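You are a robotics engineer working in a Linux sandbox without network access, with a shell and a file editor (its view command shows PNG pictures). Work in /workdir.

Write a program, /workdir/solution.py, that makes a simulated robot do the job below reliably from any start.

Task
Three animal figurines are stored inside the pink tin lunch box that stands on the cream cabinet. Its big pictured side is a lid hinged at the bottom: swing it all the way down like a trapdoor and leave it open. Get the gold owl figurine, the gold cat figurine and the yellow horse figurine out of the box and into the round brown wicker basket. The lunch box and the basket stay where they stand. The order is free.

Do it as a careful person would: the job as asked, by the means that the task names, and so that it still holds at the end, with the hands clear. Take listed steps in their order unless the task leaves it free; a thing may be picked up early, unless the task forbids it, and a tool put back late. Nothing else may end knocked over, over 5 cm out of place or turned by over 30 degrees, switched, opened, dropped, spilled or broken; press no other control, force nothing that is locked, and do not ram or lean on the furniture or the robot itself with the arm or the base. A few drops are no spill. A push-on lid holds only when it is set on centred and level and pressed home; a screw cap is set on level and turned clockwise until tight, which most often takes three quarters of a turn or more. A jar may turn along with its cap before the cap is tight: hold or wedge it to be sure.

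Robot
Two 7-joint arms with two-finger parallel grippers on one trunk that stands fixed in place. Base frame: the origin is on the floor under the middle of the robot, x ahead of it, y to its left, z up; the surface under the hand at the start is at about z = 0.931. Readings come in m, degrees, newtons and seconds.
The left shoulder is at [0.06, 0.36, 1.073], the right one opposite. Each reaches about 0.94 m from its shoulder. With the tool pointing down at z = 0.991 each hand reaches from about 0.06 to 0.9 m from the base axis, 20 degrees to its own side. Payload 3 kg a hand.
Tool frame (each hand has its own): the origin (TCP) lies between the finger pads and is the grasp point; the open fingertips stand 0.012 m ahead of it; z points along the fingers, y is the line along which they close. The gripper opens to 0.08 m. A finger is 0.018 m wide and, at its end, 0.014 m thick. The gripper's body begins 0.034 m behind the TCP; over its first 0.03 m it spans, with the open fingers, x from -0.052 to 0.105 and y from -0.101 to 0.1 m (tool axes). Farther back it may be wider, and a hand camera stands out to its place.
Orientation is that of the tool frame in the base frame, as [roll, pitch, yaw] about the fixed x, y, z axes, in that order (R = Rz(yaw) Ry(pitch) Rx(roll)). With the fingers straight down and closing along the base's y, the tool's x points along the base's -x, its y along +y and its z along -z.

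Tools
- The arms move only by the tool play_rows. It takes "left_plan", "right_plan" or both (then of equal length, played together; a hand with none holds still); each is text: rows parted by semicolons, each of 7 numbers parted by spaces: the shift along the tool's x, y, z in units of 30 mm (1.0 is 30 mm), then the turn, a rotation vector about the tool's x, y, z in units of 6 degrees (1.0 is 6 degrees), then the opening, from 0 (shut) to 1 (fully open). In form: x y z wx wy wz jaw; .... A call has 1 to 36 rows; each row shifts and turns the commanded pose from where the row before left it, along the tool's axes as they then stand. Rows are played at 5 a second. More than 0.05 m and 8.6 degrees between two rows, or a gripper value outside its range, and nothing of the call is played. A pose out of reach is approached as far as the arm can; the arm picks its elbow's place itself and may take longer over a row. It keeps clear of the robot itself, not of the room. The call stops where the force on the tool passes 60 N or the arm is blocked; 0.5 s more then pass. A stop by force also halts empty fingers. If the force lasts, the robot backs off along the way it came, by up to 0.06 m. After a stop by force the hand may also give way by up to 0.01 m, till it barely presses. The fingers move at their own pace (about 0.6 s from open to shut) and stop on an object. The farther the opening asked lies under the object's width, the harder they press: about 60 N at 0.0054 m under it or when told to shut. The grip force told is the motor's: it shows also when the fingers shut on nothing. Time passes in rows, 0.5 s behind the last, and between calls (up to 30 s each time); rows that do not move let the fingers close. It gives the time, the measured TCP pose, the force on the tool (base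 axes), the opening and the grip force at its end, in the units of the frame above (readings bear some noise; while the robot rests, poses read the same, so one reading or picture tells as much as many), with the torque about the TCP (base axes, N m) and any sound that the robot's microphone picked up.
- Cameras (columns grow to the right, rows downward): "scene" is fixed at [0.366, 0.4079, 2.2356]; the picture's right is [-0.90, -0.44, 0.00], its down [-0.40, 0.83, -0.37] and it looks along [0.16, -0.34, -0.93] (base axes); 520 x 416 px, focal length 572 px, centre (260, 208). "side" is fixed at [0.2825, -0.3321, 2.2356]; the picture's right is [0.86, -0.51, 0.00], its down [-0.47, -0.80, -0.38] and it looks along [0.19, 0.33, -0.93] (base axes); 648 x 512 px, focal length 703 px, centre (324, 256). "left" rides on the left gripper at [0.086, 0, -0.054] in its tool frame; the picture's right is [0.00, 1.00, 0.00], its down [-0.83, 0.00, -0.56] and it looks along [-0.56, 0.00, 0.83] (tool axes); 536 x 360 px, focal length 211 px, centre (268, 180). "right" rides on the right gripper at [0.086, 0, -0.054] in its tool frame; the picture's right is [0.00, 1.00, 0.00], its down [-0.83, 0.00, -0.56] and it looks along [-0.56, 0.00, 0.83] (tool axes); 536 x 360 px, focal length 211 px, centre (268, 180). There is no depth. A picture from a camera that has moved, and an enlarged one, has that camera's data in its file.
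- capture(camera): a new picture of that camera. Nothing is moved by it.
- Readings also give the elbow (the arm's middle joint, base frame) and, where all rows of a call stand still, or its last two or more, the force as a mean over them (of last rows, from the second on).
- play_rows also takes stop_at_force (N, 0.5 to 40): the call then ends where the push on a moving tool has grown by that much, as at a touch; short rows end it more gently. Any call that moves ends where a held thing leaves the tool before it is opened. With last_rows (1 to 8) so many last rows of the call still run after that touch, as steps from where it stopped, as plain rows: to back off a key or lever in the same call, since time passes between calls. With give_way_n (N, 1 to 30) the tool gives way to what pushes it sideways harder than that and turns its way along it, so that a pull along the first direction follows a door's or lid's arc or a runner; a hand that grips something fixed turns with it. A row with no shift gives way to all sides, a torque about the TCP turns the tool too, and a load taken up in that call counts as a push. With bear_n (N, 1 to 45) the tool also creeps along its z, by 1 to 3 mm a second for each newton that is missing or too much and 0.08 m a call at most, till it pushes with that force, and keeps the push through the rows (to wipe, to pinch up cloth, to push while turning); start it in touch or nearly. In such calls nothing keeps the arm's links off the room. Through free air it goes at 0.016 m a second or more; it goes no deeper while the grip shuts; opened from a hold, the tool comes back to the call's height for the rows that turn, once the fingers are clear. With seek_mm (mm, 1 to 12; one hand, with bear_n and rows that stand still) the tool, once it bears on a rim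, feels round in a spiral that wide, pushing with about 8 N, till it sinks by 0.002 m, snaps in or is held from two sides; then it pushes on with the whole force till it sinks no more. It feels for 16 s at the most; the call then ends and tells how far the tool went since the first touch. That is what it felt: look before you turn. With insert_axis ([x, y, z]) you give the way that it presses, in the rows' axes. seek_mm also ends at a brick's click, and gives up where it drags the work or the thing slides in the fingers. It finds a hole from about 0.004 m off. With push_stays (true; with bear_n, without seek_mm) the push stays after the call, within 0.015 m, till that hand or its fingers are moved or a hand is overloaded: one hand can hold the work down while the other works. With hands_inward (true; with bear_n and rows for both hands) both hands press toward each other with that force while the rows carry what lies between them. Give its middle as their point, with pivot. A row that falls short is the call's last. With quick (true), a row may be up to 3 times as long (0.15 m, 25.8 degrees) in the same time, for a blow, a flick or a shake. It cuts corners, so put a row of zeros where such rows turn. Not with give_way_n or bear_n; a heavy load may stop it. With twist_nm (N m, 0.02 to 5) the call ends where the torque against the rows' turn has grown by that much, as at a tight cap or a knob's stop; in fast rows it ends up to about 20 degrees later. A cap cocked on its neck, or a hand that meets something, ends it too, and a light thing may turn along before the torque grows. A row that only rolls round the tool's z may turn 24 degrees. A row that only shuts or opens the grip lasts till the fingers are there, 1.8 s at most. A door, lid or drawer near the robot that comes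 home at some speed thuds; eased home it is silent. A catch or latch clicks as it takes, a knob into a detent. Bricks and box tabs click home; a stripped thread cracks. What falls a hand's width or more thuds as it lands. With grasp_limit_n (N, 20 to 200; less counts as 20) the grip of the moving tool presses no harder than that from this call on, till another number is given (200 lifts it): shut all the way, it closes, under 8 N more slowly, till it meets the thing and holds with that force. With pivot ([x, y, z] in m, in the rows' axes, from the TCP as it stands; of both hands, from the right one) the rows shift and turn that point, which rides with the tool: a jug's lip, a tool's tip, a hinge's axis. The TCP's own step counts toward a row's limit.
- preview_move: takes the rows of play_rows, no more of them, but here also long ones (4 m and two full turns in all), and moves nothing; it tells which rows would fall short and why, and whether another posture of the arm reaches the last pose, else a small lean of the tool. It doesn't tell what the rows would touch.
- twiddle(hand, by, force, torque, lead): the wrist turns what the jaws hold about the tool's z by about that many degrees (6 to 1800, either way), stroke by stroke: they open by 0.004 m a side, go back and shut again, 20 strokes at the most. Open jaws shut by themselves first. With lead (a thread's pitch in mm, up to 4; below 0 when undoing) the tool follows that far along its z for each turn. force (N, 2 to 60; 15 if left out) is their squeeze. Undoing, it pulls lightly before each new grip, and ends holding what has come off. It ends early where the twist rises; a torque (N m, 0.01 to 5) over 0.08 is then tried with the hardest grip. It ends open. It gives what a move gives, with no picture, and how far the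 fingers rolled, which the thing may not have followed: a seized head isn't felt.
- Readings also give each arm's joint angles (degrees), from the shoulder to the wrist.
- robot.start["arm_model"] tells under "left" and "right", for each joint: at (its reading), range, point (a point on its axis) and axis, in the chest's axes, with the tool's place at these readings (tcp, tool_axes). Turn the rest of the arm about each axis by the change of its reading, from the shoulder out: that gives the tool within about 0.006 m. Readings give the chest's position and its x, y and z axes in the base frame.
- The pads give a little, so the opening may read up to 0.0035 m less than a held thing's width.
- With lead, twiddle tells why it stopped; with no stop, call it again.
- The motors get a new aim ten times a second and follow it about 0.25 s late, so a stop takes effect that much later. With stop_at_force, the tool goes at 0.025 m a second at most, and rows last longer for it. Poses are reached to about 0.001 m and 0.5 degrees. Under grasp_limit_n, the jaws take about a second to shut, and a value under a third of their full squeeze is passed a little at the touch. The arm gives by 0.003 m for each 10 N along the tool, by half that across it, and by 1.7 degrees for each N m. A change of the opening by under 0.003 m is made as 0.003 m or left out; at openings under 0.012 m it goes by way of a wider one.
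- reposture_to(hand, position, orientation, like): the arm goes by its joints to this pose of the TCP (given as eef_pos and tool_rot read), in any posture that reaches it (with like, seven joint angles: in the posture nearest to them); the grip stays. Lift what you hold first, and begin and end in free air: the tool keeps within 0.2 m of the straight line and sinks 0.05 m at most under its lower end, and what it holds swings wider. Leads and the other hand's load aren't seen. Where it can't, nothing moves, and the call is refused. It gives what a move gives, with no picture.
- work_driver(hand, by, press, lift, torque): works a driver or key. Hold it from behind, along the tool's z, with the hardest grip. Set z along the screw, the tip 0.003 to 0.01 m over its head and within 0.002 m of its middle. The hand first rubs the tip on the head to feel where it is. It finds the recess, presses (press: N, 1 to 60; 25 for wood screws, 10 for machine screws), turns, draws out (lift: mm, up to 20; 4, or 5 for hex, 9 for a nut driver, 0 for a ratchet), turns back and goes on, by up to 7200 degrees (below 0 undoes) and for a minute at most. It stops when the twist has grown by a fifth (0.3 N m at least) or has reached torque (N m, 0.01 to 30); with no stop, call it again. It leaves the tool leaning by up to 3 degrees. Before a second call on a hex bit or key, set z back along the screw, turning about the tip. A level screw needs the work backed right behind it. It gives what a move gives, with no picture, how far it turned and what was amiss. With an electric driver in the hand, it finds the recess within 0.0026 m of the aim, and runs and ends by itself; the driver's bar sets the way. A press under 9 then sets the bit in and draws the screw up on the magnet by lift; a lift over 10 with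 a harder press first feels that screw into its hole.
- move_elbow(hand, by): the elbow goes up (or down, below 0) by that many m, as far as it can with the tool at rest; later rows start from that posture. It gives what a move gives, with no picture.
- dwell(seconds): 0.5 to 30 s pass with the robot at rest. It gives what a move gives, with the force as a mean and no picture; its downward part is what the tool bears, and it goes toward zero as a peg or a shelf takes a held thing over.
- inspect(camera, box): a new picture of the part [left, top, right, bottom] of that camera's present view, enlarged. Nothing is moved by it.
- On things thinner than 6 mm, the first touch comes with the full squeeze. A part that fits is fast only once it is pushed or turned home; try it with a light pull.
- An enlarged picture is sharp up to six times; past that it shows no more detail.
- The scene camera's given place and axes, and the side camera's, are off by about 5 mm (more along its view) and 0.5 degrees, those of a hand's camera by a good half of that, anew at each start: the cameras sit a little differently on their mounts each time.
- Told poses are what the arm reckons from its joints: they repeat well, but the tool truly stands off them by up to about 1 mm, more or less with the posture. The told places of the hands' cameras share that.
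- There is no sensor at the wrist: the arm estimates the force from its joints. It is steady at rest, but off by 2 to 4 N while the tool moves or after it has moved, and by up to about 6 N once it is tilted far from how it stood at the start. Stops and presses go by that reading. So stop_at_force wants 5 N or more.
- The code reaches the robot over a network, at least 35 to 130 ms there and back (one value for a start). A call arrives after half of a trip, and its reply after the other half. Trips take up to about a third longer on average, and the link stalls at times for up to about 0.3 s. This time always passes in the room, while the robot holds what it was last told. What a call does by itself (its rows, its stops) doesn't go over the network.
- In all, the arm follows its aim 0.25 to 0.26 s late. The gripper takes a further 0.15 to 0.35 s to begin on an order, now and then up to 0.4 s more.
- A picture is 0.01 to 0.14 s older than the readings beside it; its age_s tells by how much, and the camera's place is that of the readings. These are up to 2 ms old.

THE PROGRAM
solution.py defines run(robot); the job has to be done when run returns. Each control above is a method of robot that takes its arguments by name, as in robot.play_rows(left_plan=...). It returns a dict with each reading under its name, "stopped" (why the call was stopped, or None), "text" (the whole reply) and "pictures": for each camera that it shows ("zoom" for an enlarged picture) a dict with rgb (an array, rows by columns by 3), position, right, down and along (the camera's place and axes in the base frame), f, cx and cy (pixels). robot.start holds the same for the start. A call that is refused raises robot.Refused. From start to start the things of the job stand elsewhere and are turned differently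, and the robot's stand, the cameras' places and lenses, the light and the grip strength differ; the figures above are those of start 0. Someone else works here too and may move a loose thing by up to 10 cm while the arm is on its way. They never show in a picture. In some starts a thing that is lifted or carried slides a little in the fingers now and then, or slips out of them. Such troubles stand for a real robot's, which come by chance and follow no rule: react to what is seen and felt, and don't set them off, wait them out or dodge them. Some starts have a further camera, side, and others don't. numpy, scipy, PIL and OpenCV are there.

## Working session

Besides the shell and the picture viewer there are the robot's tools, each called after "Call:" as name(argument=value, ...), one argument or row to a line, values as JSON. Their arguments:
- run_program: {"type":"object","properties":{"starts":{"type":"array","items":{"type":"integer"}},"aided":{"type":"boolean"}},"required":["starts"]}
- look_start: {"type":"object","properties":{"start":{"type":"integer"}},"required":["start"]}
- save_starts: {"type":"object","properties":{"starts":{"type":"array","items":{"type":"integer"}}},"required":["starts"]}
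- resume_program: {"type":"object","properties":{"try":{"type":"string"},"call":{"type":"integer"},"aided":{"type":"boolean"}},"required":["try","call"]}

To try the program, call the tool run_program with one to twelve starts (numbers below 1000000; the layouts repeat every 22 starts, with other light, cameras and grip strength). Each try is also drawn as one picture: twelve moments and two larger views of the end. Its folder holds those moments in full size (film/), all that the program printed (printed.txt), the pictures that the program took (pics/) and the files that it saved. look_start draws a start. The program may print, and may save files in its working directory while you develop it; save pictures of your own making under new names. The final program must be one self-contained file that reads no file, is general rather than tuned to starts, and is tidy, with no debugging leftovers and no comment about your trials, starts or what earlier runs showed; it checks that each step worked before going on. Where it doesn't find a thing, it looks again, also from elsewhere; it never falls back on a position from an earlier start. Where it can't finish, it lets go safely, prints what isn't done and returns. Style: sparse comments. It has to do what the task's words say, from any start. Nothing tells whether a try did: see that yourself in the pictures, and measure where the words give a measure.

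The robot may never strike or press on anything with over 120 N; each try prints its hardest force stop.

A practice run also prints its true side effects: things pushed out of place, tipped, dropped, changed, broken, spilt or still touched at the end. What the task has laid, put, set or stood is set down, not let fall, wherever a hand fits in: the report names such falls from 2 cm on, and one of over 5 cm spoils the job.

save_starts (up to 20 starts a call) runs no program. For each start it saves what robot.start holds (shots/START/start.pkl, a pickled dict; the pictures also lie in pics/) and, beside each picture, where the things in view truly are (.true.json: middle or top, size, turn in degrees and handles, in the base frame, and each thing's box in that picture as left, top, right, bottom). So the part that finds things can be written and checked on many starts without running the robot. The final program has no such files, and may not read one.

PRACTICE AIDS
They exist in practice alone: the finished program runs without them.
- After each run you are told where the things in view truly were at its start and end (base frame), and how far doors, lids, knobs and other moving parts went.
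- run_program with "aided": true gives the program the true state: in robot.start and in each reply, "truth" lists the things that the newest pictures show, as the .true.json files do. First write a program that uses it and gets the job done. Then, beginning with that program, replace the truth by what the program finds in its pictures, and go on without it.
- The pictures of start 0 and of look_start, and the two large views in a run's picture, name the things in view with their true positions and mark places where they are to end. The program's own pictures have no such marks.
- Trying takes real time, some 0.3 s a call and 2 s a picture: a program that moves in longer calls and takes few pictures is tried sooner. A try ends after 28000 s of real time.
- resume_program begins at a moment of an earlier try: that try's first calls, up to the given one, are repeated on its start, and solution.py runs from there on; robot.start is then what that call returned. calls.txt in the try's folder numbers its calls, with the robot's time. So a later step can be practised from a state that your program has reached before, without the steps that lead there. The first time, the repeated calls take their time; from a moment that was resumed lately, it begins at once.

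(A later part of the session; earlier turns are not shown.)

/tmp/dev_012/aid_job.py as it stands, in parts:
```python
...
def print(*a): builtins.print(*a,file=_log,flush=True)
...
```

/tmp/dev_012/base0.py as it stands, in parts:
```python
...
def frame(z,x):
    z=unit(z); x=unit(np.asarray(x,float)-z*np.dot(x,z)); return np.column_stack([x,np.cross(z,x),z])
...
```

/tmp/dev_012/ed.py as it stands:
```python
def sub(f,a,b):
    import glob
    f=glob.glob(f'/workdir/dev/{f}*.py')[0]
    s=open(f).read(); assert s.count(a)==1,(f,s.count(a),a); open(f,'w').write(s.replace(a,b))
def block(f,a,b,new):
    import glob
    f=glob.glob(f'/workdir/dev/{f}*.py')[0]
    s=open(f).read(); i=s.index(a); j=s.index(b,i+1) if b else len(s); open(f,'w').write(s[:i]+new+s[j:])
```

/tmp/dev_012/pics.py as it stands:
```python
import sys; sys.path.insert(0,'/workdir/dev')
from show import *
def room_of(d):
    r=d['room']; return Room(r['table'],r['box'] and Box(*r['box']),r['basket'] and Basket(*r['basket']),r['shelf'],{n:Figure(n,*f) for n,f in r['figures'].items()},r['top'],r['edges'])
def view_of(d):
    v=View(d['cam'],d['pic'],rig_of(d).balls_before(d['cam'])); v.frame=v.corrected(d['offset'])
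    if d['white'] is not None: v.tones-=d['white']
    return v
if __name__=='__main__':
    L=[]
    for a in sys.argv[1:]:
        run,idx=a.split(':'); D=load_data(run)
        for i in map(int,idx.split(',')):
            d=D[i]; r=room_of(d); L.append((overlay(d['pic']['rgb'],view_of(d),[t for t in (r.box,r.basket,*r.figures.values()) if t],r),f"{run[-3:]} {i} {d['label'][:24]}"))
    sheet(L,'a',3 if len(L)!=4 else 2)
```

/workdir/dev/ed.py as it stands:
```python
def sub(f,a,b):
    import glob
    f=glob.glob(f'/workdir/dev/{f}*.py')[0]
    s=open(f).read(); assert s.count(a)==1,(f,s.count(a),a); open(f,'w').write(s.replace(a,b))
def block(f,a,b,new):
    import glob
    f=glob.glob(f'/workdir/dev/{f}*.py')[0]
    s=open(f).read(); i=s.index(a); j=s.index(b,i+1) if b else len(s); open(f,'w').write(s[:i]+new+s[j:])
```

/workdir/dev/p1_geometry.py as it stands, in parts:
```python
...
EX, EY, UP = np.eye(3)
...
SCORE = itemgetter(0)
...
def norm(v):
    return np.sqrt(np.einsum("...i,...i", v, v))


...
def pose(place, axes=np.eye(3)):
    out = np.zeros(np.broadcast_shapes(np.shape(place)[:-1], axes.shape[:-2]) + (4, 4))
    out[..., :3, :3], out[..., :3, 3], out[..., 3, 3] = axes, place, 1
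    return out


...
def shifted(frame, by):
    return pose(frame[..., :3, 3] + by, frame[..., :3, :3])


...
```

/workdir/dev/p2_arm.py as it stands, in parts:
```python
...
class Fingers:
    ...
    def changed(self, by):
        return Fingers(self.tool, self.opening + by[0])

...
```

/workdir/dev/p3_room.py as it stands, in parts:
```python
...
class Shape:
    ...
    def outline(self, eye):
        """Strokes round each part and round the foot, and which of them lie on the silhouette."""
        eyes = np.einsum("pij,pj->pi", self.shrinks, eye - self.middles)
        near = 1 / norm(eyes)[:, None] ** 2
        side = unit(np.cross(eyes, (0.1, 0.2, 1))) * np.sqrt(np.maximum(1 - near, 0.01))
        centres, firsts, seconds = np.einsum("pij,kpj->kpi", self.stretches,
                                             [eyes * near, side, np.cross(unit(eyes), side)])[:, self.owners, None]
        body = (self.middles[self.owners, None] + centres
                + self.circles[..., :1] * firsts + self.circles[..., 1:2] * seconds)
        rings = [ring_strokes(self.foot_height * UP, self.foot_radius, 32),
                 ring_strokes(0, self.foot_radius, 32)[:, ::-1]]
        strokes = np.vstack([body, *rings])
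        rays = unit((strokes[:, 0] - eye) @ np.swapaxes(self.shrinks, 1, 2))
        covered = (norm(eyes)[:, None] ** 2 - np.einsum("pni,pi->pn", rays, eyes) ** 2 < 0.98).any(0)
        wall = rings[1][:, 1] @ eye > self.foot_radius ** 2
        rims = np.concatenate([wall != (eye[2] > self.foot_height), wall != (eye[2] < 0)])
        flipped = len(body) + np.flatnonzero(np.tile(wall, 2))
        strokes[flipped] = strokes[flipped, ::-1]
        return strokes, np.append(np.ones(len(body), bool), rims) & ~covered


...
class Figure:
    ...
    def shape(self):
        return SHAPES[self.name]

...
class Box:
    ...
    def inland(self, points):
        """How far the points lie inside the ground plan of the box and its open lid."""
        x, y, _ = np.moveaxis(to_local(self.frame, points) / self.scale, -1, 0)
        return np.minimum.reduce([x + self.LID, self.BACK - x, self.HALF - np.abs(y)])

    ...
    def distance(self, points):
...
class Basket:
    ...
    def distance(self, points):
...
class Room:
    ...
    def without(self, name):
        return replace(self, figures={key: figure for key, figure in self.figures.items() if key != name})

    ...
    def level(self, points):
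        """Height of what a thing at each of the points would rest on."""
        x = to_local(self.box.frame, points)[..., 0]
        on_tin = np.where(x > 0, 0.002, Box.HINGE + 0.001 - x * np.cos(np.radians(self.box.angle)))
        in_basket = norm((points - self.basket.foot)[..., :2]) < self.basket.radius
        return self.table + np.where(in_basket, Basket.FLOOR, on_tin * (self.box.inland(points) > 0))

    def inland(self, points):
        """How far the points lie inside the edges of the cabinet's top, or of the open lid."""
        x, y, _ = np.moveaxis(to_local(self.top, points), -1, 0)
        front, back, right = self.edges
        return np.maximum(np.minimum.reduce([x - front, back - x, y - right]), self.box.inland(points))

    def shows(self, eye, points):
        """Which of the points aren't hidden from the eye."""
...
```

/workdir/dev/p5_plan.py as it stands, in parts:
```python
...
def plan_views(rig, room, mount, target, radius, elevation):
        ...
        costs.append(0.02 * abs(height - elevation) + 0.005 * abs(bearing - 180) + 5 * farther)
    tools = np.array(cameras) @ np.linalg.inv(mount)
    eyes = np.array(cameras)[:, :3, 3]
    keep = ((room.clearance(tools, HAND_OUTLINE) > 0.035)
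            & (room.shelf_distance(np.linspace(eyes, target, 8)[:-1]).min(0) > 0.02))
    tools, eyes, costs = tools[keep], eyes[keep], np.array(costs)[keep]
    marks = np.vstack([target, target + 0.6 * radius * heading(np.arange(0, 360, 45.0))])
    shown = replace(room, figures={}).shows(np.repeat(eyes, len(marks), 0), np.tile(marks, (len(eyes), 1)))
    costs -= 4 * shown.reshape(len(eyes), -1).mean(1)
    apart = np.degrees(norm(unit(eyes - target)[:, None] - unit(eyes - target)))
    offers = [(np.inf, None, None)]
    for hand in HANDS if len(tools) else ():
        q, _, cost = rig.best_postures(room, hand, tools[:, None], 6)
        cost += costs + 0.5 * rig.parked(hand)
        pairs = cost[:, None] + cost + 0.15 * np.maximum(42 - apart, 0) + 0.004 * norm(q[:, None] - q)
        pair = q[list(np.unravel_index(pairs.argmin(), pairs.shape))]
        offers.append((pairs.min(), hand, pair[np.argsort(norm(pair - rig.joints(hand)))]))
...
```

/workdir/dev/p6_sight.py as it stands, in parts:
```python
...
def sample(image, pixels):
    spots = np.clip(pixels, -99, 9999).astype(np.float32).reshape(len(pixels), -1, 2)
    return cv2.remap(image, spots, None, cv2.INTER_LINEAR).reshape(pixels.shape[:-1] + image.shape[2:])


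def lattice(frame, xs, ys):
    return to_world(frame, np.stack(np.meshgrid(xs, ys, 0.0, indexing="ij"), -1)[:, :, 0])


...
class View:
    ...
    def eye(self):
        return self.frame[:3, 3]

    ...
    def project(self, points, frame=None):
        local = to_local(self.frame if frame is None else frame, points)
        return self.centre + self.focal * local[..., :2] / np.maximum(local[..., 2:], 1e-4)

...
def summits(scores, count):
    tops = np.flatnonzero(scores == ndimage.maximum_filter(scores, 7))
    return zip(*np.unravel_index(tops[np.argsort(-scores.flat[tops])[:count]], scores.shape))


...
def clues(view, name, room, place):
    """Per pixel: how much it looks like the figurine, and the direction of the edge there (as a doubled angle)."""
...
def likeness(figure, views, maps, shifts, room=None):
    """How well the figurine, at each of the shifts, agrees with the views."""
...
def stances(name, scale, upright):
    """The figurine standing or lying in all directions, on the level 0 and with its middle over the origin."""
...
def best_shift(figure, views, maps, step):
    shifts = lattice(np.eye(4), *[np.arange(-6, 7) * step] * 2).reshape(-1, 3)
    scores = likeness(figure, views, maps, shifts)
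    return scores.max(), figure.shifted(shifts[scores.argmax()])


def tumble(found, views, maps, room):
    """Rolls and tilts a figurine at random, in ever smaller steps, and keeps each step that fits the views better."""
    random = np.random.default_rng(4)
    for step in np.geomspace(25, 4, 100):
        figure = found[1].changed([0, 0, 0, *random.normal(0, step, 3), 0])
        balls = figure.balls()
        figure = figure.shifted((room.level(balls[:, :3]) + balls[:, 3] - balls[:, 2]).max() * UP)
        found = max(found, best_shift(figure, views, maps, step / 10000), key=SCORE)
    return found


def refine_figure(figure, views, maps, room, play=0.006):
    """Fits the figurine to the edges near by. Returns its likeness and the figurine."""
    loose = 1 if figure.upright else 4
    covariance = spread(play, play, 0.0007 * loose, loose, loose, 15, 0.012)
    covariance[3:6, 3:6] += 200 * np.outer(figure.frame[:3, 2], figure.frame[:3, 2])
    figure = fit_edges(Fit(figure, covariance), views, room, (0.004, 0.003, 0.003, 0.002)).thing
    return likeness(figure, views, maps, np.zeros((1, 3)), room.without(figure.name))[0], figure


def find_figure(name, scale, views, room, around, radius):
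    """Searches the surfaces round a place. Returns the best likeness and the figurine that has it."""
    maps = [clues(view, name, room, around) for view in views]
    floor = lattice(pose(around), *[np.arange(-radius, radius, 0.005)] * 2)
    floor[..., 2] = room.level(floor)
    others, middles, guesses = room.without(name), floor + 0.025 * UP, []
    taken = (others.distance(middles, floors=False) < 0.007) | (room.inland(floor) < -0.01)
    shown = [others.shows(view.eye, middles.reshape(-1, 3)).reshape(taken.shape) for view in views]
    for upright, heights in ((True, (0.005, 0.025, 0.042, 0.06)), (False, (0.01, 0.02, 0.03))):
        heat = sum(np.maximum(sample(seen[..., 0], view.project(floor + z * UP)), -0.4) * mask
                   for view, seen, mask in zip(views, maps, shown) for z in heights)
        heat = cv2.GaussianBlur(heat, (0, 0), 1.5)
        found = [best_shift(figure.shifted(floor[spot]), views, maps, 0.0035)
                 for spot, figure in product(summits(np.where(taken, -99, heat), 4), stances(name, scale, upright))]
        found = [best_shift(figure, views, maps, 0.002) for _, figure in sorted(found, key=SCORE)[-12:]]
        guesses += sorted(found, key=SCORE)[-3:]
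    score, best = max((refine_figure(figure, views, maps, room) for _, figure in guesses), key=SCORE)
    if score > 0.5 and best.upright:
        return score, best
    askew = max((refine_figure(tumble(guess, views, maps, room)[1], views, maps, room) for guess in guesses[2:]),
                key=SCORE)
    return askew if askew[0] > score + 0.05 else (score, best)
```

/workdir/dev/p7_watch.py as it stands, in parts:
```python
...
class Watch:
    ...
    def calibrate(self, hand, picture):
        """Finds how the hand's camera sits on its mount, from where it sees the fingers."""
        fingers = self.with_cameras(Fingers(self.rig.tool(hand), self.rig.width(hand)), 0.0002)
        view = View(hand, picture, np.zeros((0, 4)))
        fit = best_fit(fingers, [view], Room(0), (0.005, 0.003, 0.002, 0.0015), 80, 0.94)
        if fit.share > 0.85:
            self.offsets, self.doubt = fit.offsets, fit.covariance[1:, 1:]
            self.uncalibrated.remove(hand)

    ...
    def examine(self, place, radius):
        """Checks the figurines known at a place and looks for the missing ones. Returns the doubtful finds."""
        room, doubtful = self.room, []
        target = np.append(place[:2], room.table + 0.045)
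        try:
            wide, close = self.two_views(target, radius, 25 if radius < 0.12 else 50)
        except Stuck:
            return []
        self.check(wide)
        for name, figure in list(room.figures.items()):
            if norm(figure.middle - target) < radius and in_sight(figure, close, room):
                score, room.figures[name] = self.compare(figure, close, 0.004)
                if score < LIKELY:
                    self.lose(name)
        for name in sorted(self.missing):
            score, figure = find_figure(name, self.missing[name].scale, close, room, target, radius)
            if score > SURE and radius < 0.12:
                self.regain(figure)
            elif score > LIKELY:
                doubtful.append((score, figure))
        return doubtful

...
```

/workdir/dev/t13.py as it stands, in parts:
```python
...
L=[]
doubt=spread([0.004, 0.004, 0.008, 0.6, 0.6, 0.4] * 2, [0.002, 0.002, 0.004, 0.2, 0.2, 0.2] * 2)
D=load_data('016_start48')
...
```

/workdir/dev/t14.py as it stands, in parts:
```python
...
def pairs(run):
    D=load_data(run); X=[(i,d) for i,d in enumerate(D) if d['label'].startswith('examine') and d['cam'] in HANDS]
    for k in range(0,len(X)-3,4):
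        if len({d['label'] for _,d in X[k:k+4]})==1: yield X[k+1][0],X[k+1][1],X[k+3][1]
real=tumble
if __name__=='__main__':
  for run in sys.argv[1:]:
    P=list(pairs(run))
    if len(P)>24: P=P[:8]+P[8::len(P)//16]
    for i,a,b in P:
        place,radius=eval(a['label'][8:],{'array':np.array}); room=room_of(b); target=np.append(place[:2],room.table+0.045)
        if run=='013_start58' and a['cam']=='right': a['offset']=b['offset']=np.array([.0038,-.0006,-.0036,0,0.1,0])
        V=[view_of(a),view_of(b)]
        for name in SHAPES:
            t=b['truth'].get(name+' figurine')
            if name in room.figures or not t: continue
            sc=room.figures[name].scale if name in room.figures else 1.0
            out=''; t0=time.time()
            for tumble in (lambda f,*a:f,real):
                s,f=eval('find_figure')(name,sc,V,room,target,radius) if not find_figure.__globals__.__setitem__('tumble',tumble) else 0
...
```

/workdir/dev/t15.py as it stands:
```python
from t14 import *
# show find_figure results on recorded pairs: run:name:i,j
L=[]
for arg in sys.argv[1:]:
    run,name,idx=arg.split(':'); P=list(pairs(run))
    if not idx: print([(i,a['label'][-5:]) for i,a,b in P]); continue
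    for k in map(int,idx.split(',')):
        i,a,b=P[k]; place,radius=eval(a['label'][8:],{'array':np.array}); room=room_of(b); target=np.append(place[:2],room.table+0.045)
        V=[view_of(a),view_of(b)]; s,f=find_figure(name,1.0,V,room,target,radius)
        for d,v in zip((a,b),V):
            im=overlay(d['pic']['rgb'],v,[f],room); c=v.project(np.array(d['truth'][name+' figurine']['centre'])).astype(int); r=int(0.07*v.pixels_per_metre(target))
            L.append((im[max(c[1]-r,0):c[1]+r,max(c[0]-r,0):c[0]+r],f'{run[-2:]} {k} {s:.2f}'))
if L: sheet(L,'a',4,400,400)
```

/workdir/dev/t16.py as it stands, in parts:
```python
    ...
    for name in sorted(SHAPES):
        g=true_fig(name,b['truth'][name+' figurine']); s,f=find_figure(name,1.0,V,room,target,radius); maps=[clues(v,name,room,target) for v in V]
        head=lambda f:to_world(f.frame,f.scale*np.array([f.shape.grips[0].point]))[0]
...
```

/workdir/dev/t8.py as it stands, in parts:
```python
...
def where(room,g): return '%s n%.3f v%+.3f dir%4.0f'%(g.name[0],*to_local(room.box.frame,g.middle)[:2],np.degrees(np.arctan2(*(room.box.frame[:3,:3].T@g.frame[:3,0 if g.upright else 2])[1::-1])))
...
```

View /workdir/v/a.png

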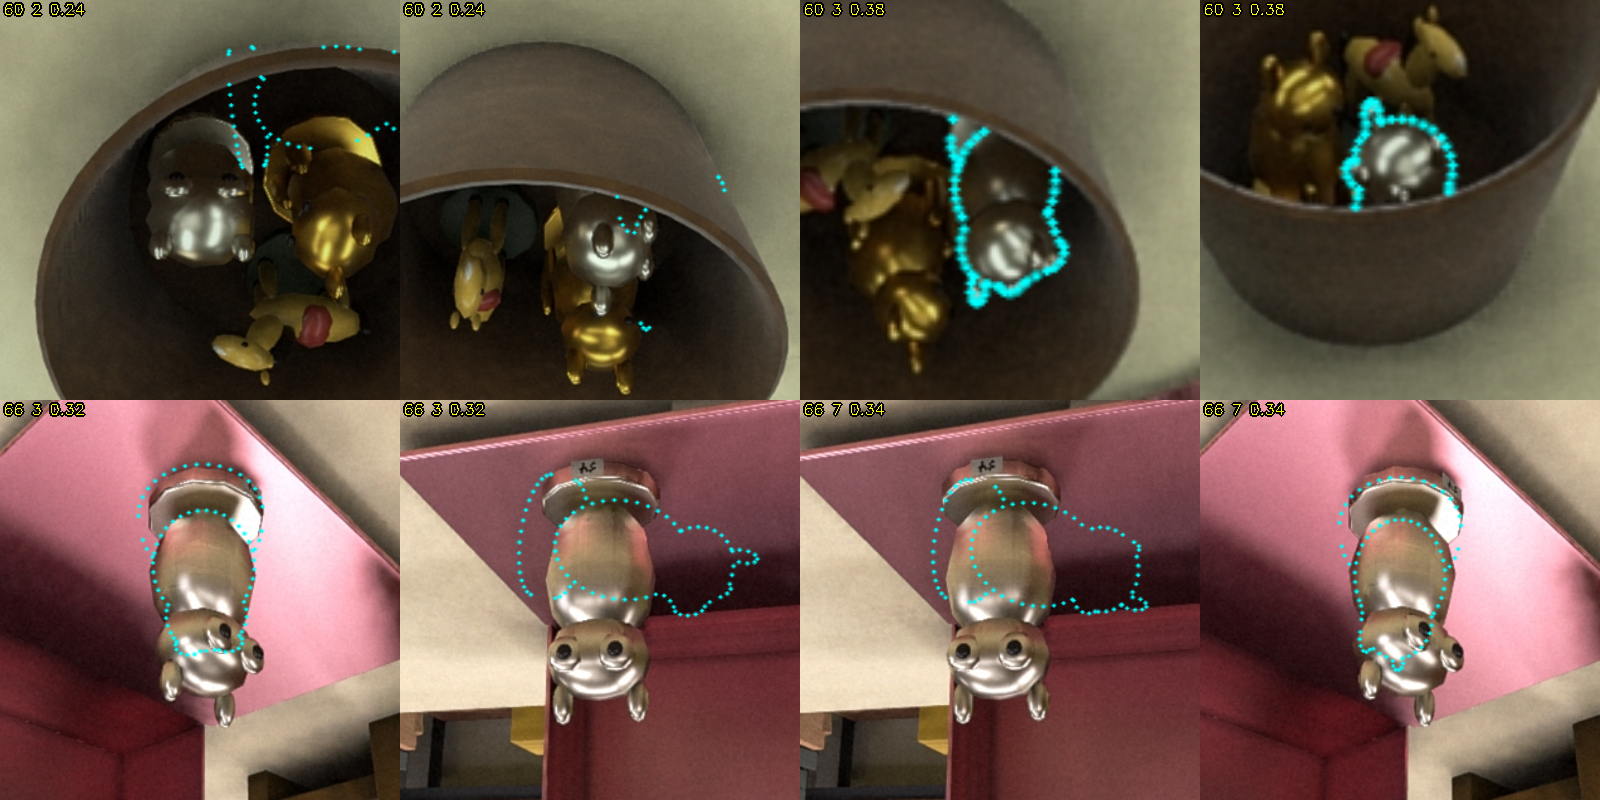

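```bash
cd /workdir/dev && cat > /tmp/e.py <<'EOF'
import sys; sys.path.insert(0,'/workdir/dev')
from ed import *
block('p6','def find_figure(',None,'''def colour_heat(upright, views, maps, room, floor):
    """For each place on the floor, how much the space over it has the figurine's colour."""
    heat = 0
    for view, seen in zip(views, maps):
        shown = room.shows(view.eye, floor.reshape(-1, 3) + 0.025 * UP).reshape(floor.shape[:2])
        for height in (0.005, 0.025, 0.042, 0.06) if upright else (0.01, 0.02, 0.03):
            heat += np.maximum(sample(seen[..., 0], view.project(floor + height * UP)), -0.4) * shown
    return cv2.GaussianBlur(heat, (0, 0), 1.9)


def outline_heat(figures, views, maps, floor):
    """For each place on the floor, the best likeness of the figures when they are put there."""
    heat = np.zeros(floor.shape[:2])
    for tile in product([slice(first, first + 19) for first in range(0, len(floor), 19)], repeat=2):
        places = floor[tile].reshape(-1, 3)
        middle = places.mean(0)
        heat[tile].flat = np.max([likeness(f.shifted(middle), views, maps, places - middle) for f in figures], 0)
    return heat


def find_figure(last, views, room, around, radius):
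    """Searches the surfaces round a place. Returns the best likeness and the figurine that has it."""
    name, others = last.name, room.without(last.name)
    maps = [clues(view, name, room, around) for view in views]
    floor = lattice(pose(around), *[np.arange(-radius, radius, 0.004)] * 2)
    floor[..., 2] = room.level(floor)
    taken = (others.distance(floor + 0.025 * UP, floors=False) < 0.007) | (room.inland(floor) < -0.01)
    guesses = []
    for upright in (True, False):
        figures = stances(name, last.scale, upright)
        # The owl mirrors what is round it and has no colour to go by.
        heat = (outline_heat(figures[:24:6 if upright else 1], views, maps, floor) if name == "owl" else
                colour_heat(upright, views, maps, others, floor))
        found = [best_shift(figure.shifted(floor[spot]), views, maps, 0.0035)
                 for spot, figure in product(summits(np.where(taken, -99, heat), 4), figures)]
        found = [best_shift(figure, views, maps, 0.002) for _, figure in sorted(found, key=SCORE)[-12:]]
        guesses += sorted(found, key=SCORE)[-3:]
    if norm(last.middle - around) < radius:
        guesses.append(best_shift(settled(last, room), views, maps, 0.002))
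    score, best = max((refine_figure(figure, views, maps, room) for _, figure in guesses), key=SCORE)
    if score > 0.5 and best.upright:
        return score, best
    askew = max((refine_figure(tumble(guess, views, maps, room), views, maps, room) for guess in guesses[2:]),
                key=SCORE)
    return askew if askew[0] > score + 0.05 else (score, best)


''')
block('p6','def tumble(','def refine_figure(','''def settled(figure, room):
    balls = figure.balls()
    return figure.shifted((room.level(balls[:, :3]) + balls[:, 3] - balls[:, 2]).max() * UP)


def tumble(guess, views, maps, room):
    """Rolls and tilts a figurine at random, in ever smaller steps, and keeps each step that fits the views better."""
    random = np.random.default_rng(4)
    for step in np.geomspace(25, 4, 100):
        figure = settled(guess[1].changed([0, 0, 0, *random.normal(0, step, 3), 0]), room)
        guess = max(guess, best_shift(figure, views, maps, step / 10000), key=SCORE)
    return guess[1]


''')
sub('p7','find_figure(name, self.missing[name].scale, close,','find_figure(self.missing[name], close,')
sub('p7','[0.002, 0.002, 0.004, 0.2, 0.2, 0.2]','[0.0025, 0.0025, 0.008, 0.2, 0.2, 0.2]')
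sub('p7','80, 0.94)','200, 0.94)')
sub('p5','shown.reshape(len(eyes), -1).mean(1)','shown.reshape(-1, len(marks)).mean(1)')
sub('p3','''        wall = rings[1][:, 1] @ eye''','''        if eye[2] < 0:
            sole = eye + (body[:, 0] - eye) * eye[2] / (eye[2] - body[:, 0, 2:])
            covered[:len(body)] |= norm(sole) < self.foot_radius
        wall = rings[1][:, 1] @ eye''')
EOF
python /tmp/e.py; sed -i 's/find_figure(name,1.0,/find_figure(Figure(name,pose(np.zeros(3))),/' t15.py t16.py
python - <<'EOF'
s=open('t14.py').read()
s=s[:s.index("real=tumble")]+'''if __name__=='__main__':
  for run in sys.argv[2:]:
    P=list(pairs(run))
    if len(P)>24: P=P[:6]+P[6::len(P)//12]
    for i,a,b in P:
        place,radius=eval(a['label'][8:],{'array':np.array}); room=room_of(b); target=np.append(place[:2],room.table+0.045)
        if run=='013_start58' and a['cam']=='right': a['offset']=b['offset']=np.array([.0038,-.0006,-.0036,0,0.1,0])
        V=[view_of(a),view_of(b)]
        for name in sys.argv[1].split(','):
            t=b['truth'].get(name+' figurine')
            if name in room.figures or not t: continue
            t0=time.time(); s,f=find_figure(Figure(name,pose(np.zeros(3))),V,room,target,radius)
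            print(run[1:3],run[9:],i,name,'r%.2f'%radius,'POS' if norm(np.array(t['centre'])-target)<radius else 'neg','B'*bool(norm((room.basket.foot-t['centre'])[:2])<.08),'t',t['tilt'],'| %.2f d%.0f t%.0f'%(s,1000*norm((f.middle-t['centre'])[:2]),np.degrees(np.arccos(f.frame[2,2]))),'%.0fs'%(time.time()-t0),flush=True)
'''
open('t14.py','w').write(s)
EOF
export OMP_NUM_THREADS=1; (timeout 570 python t14.py owl 016_start66 016_start60 016_start68 > /tmp/a.txt 2>&1 & timeout 570 python t14.py owl 013_start58 016_start61 016_start65 016_start69 016_start70 > /tmp/b.txt 2>&1 & wait); paste /tmp/a.txt /tmp/b.txt | cut -c1-260
```

```text
16 66 14 owl r0.11 POS  t 0 | 0.57 d1 t1 3s	13 58 12 owl r0.11 POS  t 0 | 0.66 d1 t0 3s
16 66 78 owl r0.19 POS  t 2 | 0.78 d1 t1 5s	13 58 74 owl r0.11 POS  t 6 | 0.65 d2 t6 5s
16 66 84 owl r0.08 POS  t 2 | 0.65 d1 t0 3s	13 58 94 owl r0.19 POS  t 2 | 0.69 d1 t0 5s
16 66 90 owl r0.11 neg  t 2 | 0.29 d224 t93 4s	13 58 98 owl r0.08 POS  t 2 | 0.61 d0 t1 3s
16 66 96 owl r0.09 neg  t 2 | 0.28 d270 t94 5s	13 58 141 owl r0.22 POS B t 11 | 0.37 d4 t15 8s
16 66 102 owl r0.22 POS  t 2 | 0.68 d0 t1 6s	13 58 179 owl r0.09 POS B t 11 | 0.58 d1 t12 4s
16 66 110 owl r0.08 POS  t 2 | 0.65 d1 t0 3s	13 58 209 owl r0.22 POS B t 11 | 0.40 d2 t14 7s
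16 66 116 owl r0.22 POS  t 2 | 0.69 d2 t1 6s	13 58 245 owl r0.22 neg B t 11 | 0.20 d378 t96 7s
16 66 122 owl r0.08 POS  t 2 | 0.68 d0 t0 3s	13 58 281 owl r0.08 POS B t 11 | 0.25 d82 t91 4s
16 66 132 owl r0.19 POS  t 104 | 0.70 d6 t106 6s	13 58 313 owl r0.08 neg B t 11 | 0.25 d461 t0 4s
16 66 138 owl r0.08 POS  t 104 | 0.61 d6 t105 4s	13 58 351 owl r0.11 neg B t 11 | 0.24 d277 t112 4s
16 66 153 owl r0.09 POS B t 97 | 0.38 d6 t98 4s	13 58 385 owl r0.08 neg B t 11 | 0.30 d471 t74 4s
16 66 159 owl r0.08 POS B t 97 | 0.31 d22 t93 4s	13 58 423 owl r0.08 POS B t 11 | 0.54 d5 t12 4s
16 66 165 owl r0.19 POS B t 97 | 0.44 d7 t98 6s	13 58 457 owl r0.22 POS B t 11 | 0.59 d1 t12 6s
16 66 171 owl r0.08 POS B t 97 | 0.35 d16 t94 4s	13 58 493 owl r0.19 POS B t 11 | 0.27 d11 t91 6s
16 66 177 owl r0.11 neg B t 97 | 0.29 d476 t0 4s	13 58 525 owl r0.22 neg B t 11 | 0.34 d449 t13 7s
16 66 183 owl r0.22 POS B t 97 | 0.30 d13 t93 7s	16 61 10 owl r0.11 POS  t 0 | 0.58 d1 t1 2s
16 66 189 owl r0.08 POS B t 97 | 0.36 d17 t87 4s	16 61 218 owl r0.09 POS B t 101 | 0.37 d10 t93 4s
16 66 195 owl r0.22 POS B t 97 | 0.44 d6 t95 7s	16 61 319 owl r0.08 neg B t 101 | 0.13 d261 t0 4s
16 66 199 owl r0.08 POS B t 97 | 0.42 d7 t95 4s	16 61 355 owl r0.08 POS B t 101 | 0.32 d12 t69 4s
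16 66 205 owl r0.22 neg B t 97 | 0.25 d298 t0 8s	16 61 395 owl r0.08 neg B t 101 | 0.30 d233 t93 4s
16 66 211 owl r0.22 neg B t 97 | 0.52 d520 t9 7s	16 61 477 owl r0.22 neg B t 101 | 0.32 d274 t94 7s
16 60 10 owl r0.11 POS  t 0 | 0.62 d1 t0 2s	16 61 519 owl r0.22 POS B t 101 | 0.51 d209 t90 7s
16 60 59 owl r0.09 POS B t 0 | 0.36 d0 t0 4s	16 61 565 owl r0.19 POS B t 101 | 0.32 d193 t0 6s
16 60 63 owl r0.08 POS B t 0 | 0.42 d1 t0 4s	16 65 10 owl r0.11 POS  t 0 | 0.57 d1 t0 2s
16 60 67 owl r0.19 POS B t 0 | 0.38 d1 t0 6s	16 65 84 owl r0.19 POS  t 2 | 0.65 d2 t1 5s
16 60 71 owl r0.08 neg B t 0 | 0.23 d196 t95 4s	16 65 88 owl r0.08 POS  t 2 | 0.65 d1 t1 3s
16 60 75 owl r0.11 neg B t 0 | 0.27 d271 t36 4s	16 69 12 owl r0.11 POS  t 0 | 0.62 d1 t0 3s
16 60 81 owl r0.22 POS B t 0 | 0.27 d89 t92 7s	16 70 12 owl r0.11 POS  t 0 | 0.50 d3 t0 3s
16 60 85 owl r0.22 POS B t 0 | 0.47 d1 t0 7s	16 70 63 owl r0.09 POS B t 0 | 0.39 d3 t0 4s
16 60 89 owl r0.08 POS B t 0 | 0.31 d1 t0 4s	16 70 69 owl r0.08 POS B t 0 | 0.39 d2 t0 4s
16 60 93 owl r0.22 neg B t 0 | 0.41 d558 t98 7s	16 70 75 owl r0.19 POS B t 0 | 0.39 d1 t0 7s
16 68 12 owl r0.11 POS  t 0 | 0.61 d2 t0 2s	16 70 79 owl r0.08 POS B t 0 | 0.48 d2 t0 4s
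16 68 68 owl r0.09 POS B t 0 | 0.47 d1 t0 4s	
```

```bash
cd /workdir && ls && wc -l dev/p[0-9]*.py && cat dev/p1_geometry.py dev/p2_arm.py
```

```text
__pycache__
build.sh
dev
mont.py
pics
runs
shots
solution.py
start0
summ.py
v
   127 dev/p1_geometry.py
   138 dev/p2_arm.py
   310 dev/p3_room.py
   198 dev/p4_rig.py
   419 dev/p5_plan.py
   406 dev/p6_sight.py
   236 dev/p7_watch.py
   213 dev/p8_job.py
  2047 total
"""Open the lunch box and move its three figurines into the basket."""
from contextlib import suppress
from dataclasses import dataclass, field, replace
from functools import partial
from itertools import product
from operator import attrgetter, itemgetter

import cv2
import numpy as np
from scipy import ndimage
from scipy.linalg import block_diag
from scipy.spatial.transform import Rotation

EX, EY, UP = np.eye(3)
HANDS = ("left", "right")
FULL_OPEN = 0.08
TIP = 0.012
FINGER = 0.014
PARKED = np.array([-20.0, -63, 0, 143, 0, 100, -20])
ROUGH_TOP = 0.93
SCORE = itemgetter(0)


class Trouble(Exception):
    """A step didn't work."""


class Stuck(Trouble):
    """Something else is better done first."""


class Astray(Trouble):
    """The box or the basket has to be found anew."""


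# ---------------------------------------------------------------- geometry

def norm(v):
    return np.sqrt(np.einsum("...i,...i", v, v))


def unit(v):
    return v / norm(v)[..., None]


def heading(degrees):
    a = np.radians(degrees)
    return np.stack([np.cos(a), np.sin(a), np.zeros_like(a)], -1)


def turn(axis, degrees):
    return Rotation.from_rotvec(np.multiply.outer(degrees, axis), degrees=True).as_matrix()


def pose(place, axes=np.eye(3)):
    out = np.zeros(np.broadcast_shapes(np.shape(place)[:-1], axes.shape[:-2]) + (4, 4))
    out[..., :3, :3], out[..., :3, 3], out[..., 3, 3] = axes, place, 1
    return out


def aim(place, z, x):
    z = unit(z)
    x = unit(x - z * (x @ z))
    return pose(place, np.column_stack([x, np.cross(z, x), z]))


def shifted(frame, by):
    return pose(frame[..., :3, 3] + by, frame[..., :3, :3])


def to_world(frame, points):
    return points @ np.swapaxes(frame[..., :3, :3], -1, -2) + frame[..., None, :3, 3]


def to_local(frame, points):
    return (points - frame[:3, 3]) @ frame[:3, :3]


def twist(a, b):
    """Rotation vector in degrees that leads from frame a to frame b, in a's axes."""
    return Rotation.from_matrix(a[:3, :3].T @ b[:3, :3]).as_rotvec(degrees=True)


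def between(a, b, count):
    share = np.arange(1, count + 1) / count
    places = a[:3, 3] + np.outer(share, b[:3, 3] - a[:3, 3])
    return list(pose(places, a[:3, :3] @ turn(twist(a, b), share)))


def row_of_balls(a, b, radius, count):
    return np.column_stack([np.linspace(a, b, count), np.full(count, radius)])


def block_distance(points, low, high):
    over = np.maximum(np.asarray(low) - points, points - np.asarray(high))
    deepest = np.maximum(np.maximum(over[..., 0], over[..., 1]), over[..., 2])
    return np.where(deepest > 0, norm(np.maximum(over, 0)), deepest)


def balls_distance(points, balls):
    gap = np.full(points.shape[:-1], np.inf)
    for ball in balls:
        gap = np.minimum(gap, norm(points - ball[:3]) - ball[3])
    return gap


def ring_strokes(middle, radius, count):
    """Strokes are pairs of points close together; they stand for bits of an edge."""
    return middle + radius * heading(np.linspace(0, 360, count, endpoint=False)[:, None] + (0, 0.5))


def line_strokes(a, b, count):
    share = (np.arange(count) + 0.5)[:, None, None] / count + np.array([[0], [0.001]])
    return a + share * (b - a)


def block_strokes(low, high, eye, counts):
    """Strokes along a block's edges, and how many of the two faces at each are turned to the eye."""
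    bounds, strokes, facing = np.array([low, high]), [], []
    for axis, i, j in product(range(3), (0, 1), (0, 1)):
        sides = np.roll([[0, i, j], [1, i, j]], axis, 1)
        ends = bounds[sides, range(3)]
        strokes.append(line_strokes(*ends, counts[axis]))
        facing += [np.delete((eye > ends[0]) == sides[0], axis).sum()] * counts[axis]
    return np.vstack(strokes), np.array(facing)


# ---------------------------------------------------------------- the robot's shape and kinematics

PALM = np.vstack(
    [row_of_balls((x, -0.092, -0.043), (x, 0.092, -0.043), 0.009, 19) for x in (-0.012, 0.012)]
    + [row_of_balls((0, -0.078, -0.058), (0, 0.078, -0.058), 0.024, 9),
       row_of_balls((0, -0.075, -0.085), (0, 0.075, -0.085), 0.031, 6),
       row_of_balls((0, -0.075, -0.125), (0, 0.075, -0.125), 0.03, 4),
       row_of_balls((0, 0, -0.115), (0, 0, -0.15), 0.047, 2),
       row_of_balls((0.04, 0, -0.092), (0.07, 0, -0.077), 0.011, 3),
       row_of_balls((0.092, -0.006, -0.065), (0.092, 0.006, -0.065), 0.019, 2)]
    + [row_of_balls((-0.043, y, -0.051), (-0.043, y, -0.078), 0.011, 3) for y in (-0.009, 0.009)])
HAND_OUTLINE = np.vstack([
    row_of_balls((0, -0.08, -0.06), (0, 0.08, -0.06), 0.033, 6),
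    row_of_balls((0, -0.07, -0.115), (0, 0.07, -0.115), 0.04, 2),
    row_of_balls((0, -0.045, -0.006), (0, 0.045, -0.006), 0.021, 4),
    [(0, 0, -0.125, 0.052), (0.092, 0, -0.065, 0.024), (-0.035, 0, -0.064, 0.03)]])


def finger_balls(opening):
    one = np.vstack(
        [row_of_balls((x, 0.007, 0.005), (x, 0.007, -0.005), 0.007, 3) for x in (-0.003, 0.003)]
        + [row_of_balls((x, 0.012, -0.013), (x, 0.021, -0.031), 0.006, 4) for x in (-0.004, 0.004)]
        + [row_of_balls((x, 0.003, 0.009), (x, 0.011, 0.009), 0.003, 2) for x in (-0.006, 0.006)])
    one[:, 1] += opening / 2
    return np.vstack([one, one * (1, -1, 1, 1)])


@dataclass
class Fingers:
    """The edges of the pads and fingers as the hand's own camera sees them."""
    tool: np.ndarray
    opening: float
    CORNERS = np.array([(9, 1, 7.9), (9, 9.4, 8), (9, 8.9, -6.6), (-9, 8.6, -6.8), (-9, 1, -6.7),
                        (9, 17.3, -9.8), (9, 28.3, -25.5)]) / 1000

    def changed(self, by):
        return Fingers(self.tool, self.opening + by[0])

    def outline(self, _eye):
        corners = self.CORNERS + self.opening / 2 * EY
        one = np.vstack([line_strokes(corners[i], corners[i + 1], 6) for i in (0, 1, 2, 3, 5)])
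        return to_world(self.tool, np.vstack([one, one * (1, -1, 1)])), np.ones(2 * len(one), bool)


class Arm:
    """Kinematics of one arm, for many postures (rows of joint angles in degrees) at once."""

    def __init__(self, hand, start):
        model = start["arm_model"][hand]
        chest = pose(start["chest position"], np.array(start["chest axes"]).T)
        self.zero = np.array(model["at"])
        self.low, self.high = np.array(model["range"]).T
        self.points = to_world(chest, np.array(model["point"]))
        self.axes = unit(np.array(model["axis"]) @ chest[:3, :3].T)
        x, _, z = np.array(model["tool_axes"])
        self.tool = chest @ aim(model["tcp"], z, x)
        self.shoulder = self.points[0]
        self.side = np.sign(self.shoulder[1])
        self.links = self.link_balls()
        self.radii = np.concatenate([balls[:, 3] for _, balls in self.links])
        self.stock = np.random.default_rng(1).uniform((-70, -70, -100, 30, -160, -25, self.low[6]),
                                                      (110, 85, 100, 168, 160, 150, self.high[6]), (80000, 7))
        tools = self.tool_at(self.stock)
        useful = (tools[:, 0, 3] > 0.1) & (np.abs(tools[:, 2, 3] - self.shoulder[2] - 0.1) < 0.35)
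        self.stock, self.keys = self.stock[useful], self.key(tools[useful])

    @staticmethod
    def key(tools):
        return np.hstack([tools[:, :3, 3], 0.25 * tools[:, :3, 2], 0.12 * tools[:, :3, 0]])

    def guesses(self, goals, count):
        """For each goal, stock postures that bring the tool near it."""
        apart = (self.keys ** 2).sum(1) - 2 * self.key(goals) @ self.keys.T
        return self.stock[np.argpartition(apart, count, axis=1)[:, :count]]

    def within_reach(self, tools):
        z = tools[..., :3, 2]
        wrist = tools[..., :3, 3] - 0.207 * z - self.shoulder
        along = (wrist * z).sum(-1)
        return np.hypot(along, norm(wrist - along[..., None] * z) - 0.088) < 0.715

    def link_balls(self):
        shoulder, _, upper, elbow, wrist, _, _ = self.points
        along = self.axes[4] * np.sign(self.axes[4] @ (wrist - elbow))
        bulge = -self.side * self.axes[5]
        tcp, z = self.tool[:3, 3], self.tool[:3, 2]
        hand = np.column_stack([to_world(self.tool, HAND_OUTLINE[:, :3]), HAND_OUTLINE[:, 3]])
        return [
            (2, row_of_balls(shoulder, upper, 0.07, 4)),
            (3, row_of_balls(elbow - 0.055 * self.axes[3], elbow + 0.055 * self.axes[3], 0.065, 2)),
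            (4, row_of_balls(wrist - 0.33 * along, wrist - 0.21 * along, 0.06, 3)),
            (4, row_of_balls(wrist - 0.17 * along + 0.04 * bulge, wrist - 0.07 * along + 0.08 * bulge, 0.047, 3)),
            (4, row_of_balls(wrist, wrist + 0.08 * bulge, 0.055, 3)),
            (5, row_of_balls(tcp - 0.17 * z, tcp - 0.25 * z, 0.049, 3)),
            (6, hand)]

    def chain(self, q):
        frames, frame = [], np.eye(4)
        for axis, point, angle in zip(self.axes, self.points, np.radians(q - self.zero).T):
            cross = np.cross(np.eye(3), axis)
            rotation = (np.eye(3) + np.multiply.outer(np.sin(angle), cross)
                        + np.multiply.outer(1 - np.cos(angle), cross @ cross))
            frame = frame @ pose(point - rotation @ point, rotation)
            frames.append(frame)
        return frames

    def tool_at(self, q):
        return self.chain(q)[-1] @ self.tool

    def centres(self, q):
        frames = self.chain(q)
        return np.concatenate([to_world(frames[i], balls[:, :3]) for i, balls in self.links], -2)

    def solve(self, q, goals, rounds):
        """Damped least squares from the postures q; also tells which of them arrived."""
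        for _ in range(rounds):
            frames = self.chain(q)
            tool = frames[-1] @ self.tool
            spin = Rotation.from_matrix(goals[:, :3, :3] @ np.swapaxes(tool[:, :3, :3], 1, 2)).as_rotvec()
            error = np.hstack([goals[:, :3, 3] - tool[:, :3, 3], 0.3 * spin])
            jacobian = np.empty((len(q), 7, 6))
            for i, frame in enumerate(frames):
                axis = frame[:, :3, :3] @ self.axes[i]
                lever = tool[:, :3, 3] - frame[:, :3, :3] @ self.points[i] - frame[:, :3, 3]
                jacobian[:, i] = np.hstack([np.cross(axis, lever), 0.3 * axis])
            damping = (1e-5 + 0.1 * norm(error) ** 2)[:, None, None] * np.eye(6)
            weights = np.linalg.solve(np.swapaxes(jacobian, 1, 2) @ jacobian + damping, error[..., None])
            q = np.clip(q + np.degrees(jacobian @ weights)[..., 0], self.low + 4, self.high - 4)
        return q, norm(error) < 0.001

    def strain(self, q):
        """Grows near joint limits, at full stretch and with a low elbow."""
        margin = np.minimum(q - self.low, self.high - q) / (70, 25, 70, 25, 25, 25, 25)
        elbow = to_world(self.chain(q)[2], self.points[3:4])[:, 0, 2] - self.shoulder[2]
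        return ((np.maximum(1 - margin, 0) ** 2) @ (6, 1, 6, 1, 1, 1, 1) + 2 * np.maximum((55 - q[:, 3]) / 25, 0) ** 2
                + 4 * np.maximum(0.18 - elbow, 0))
```

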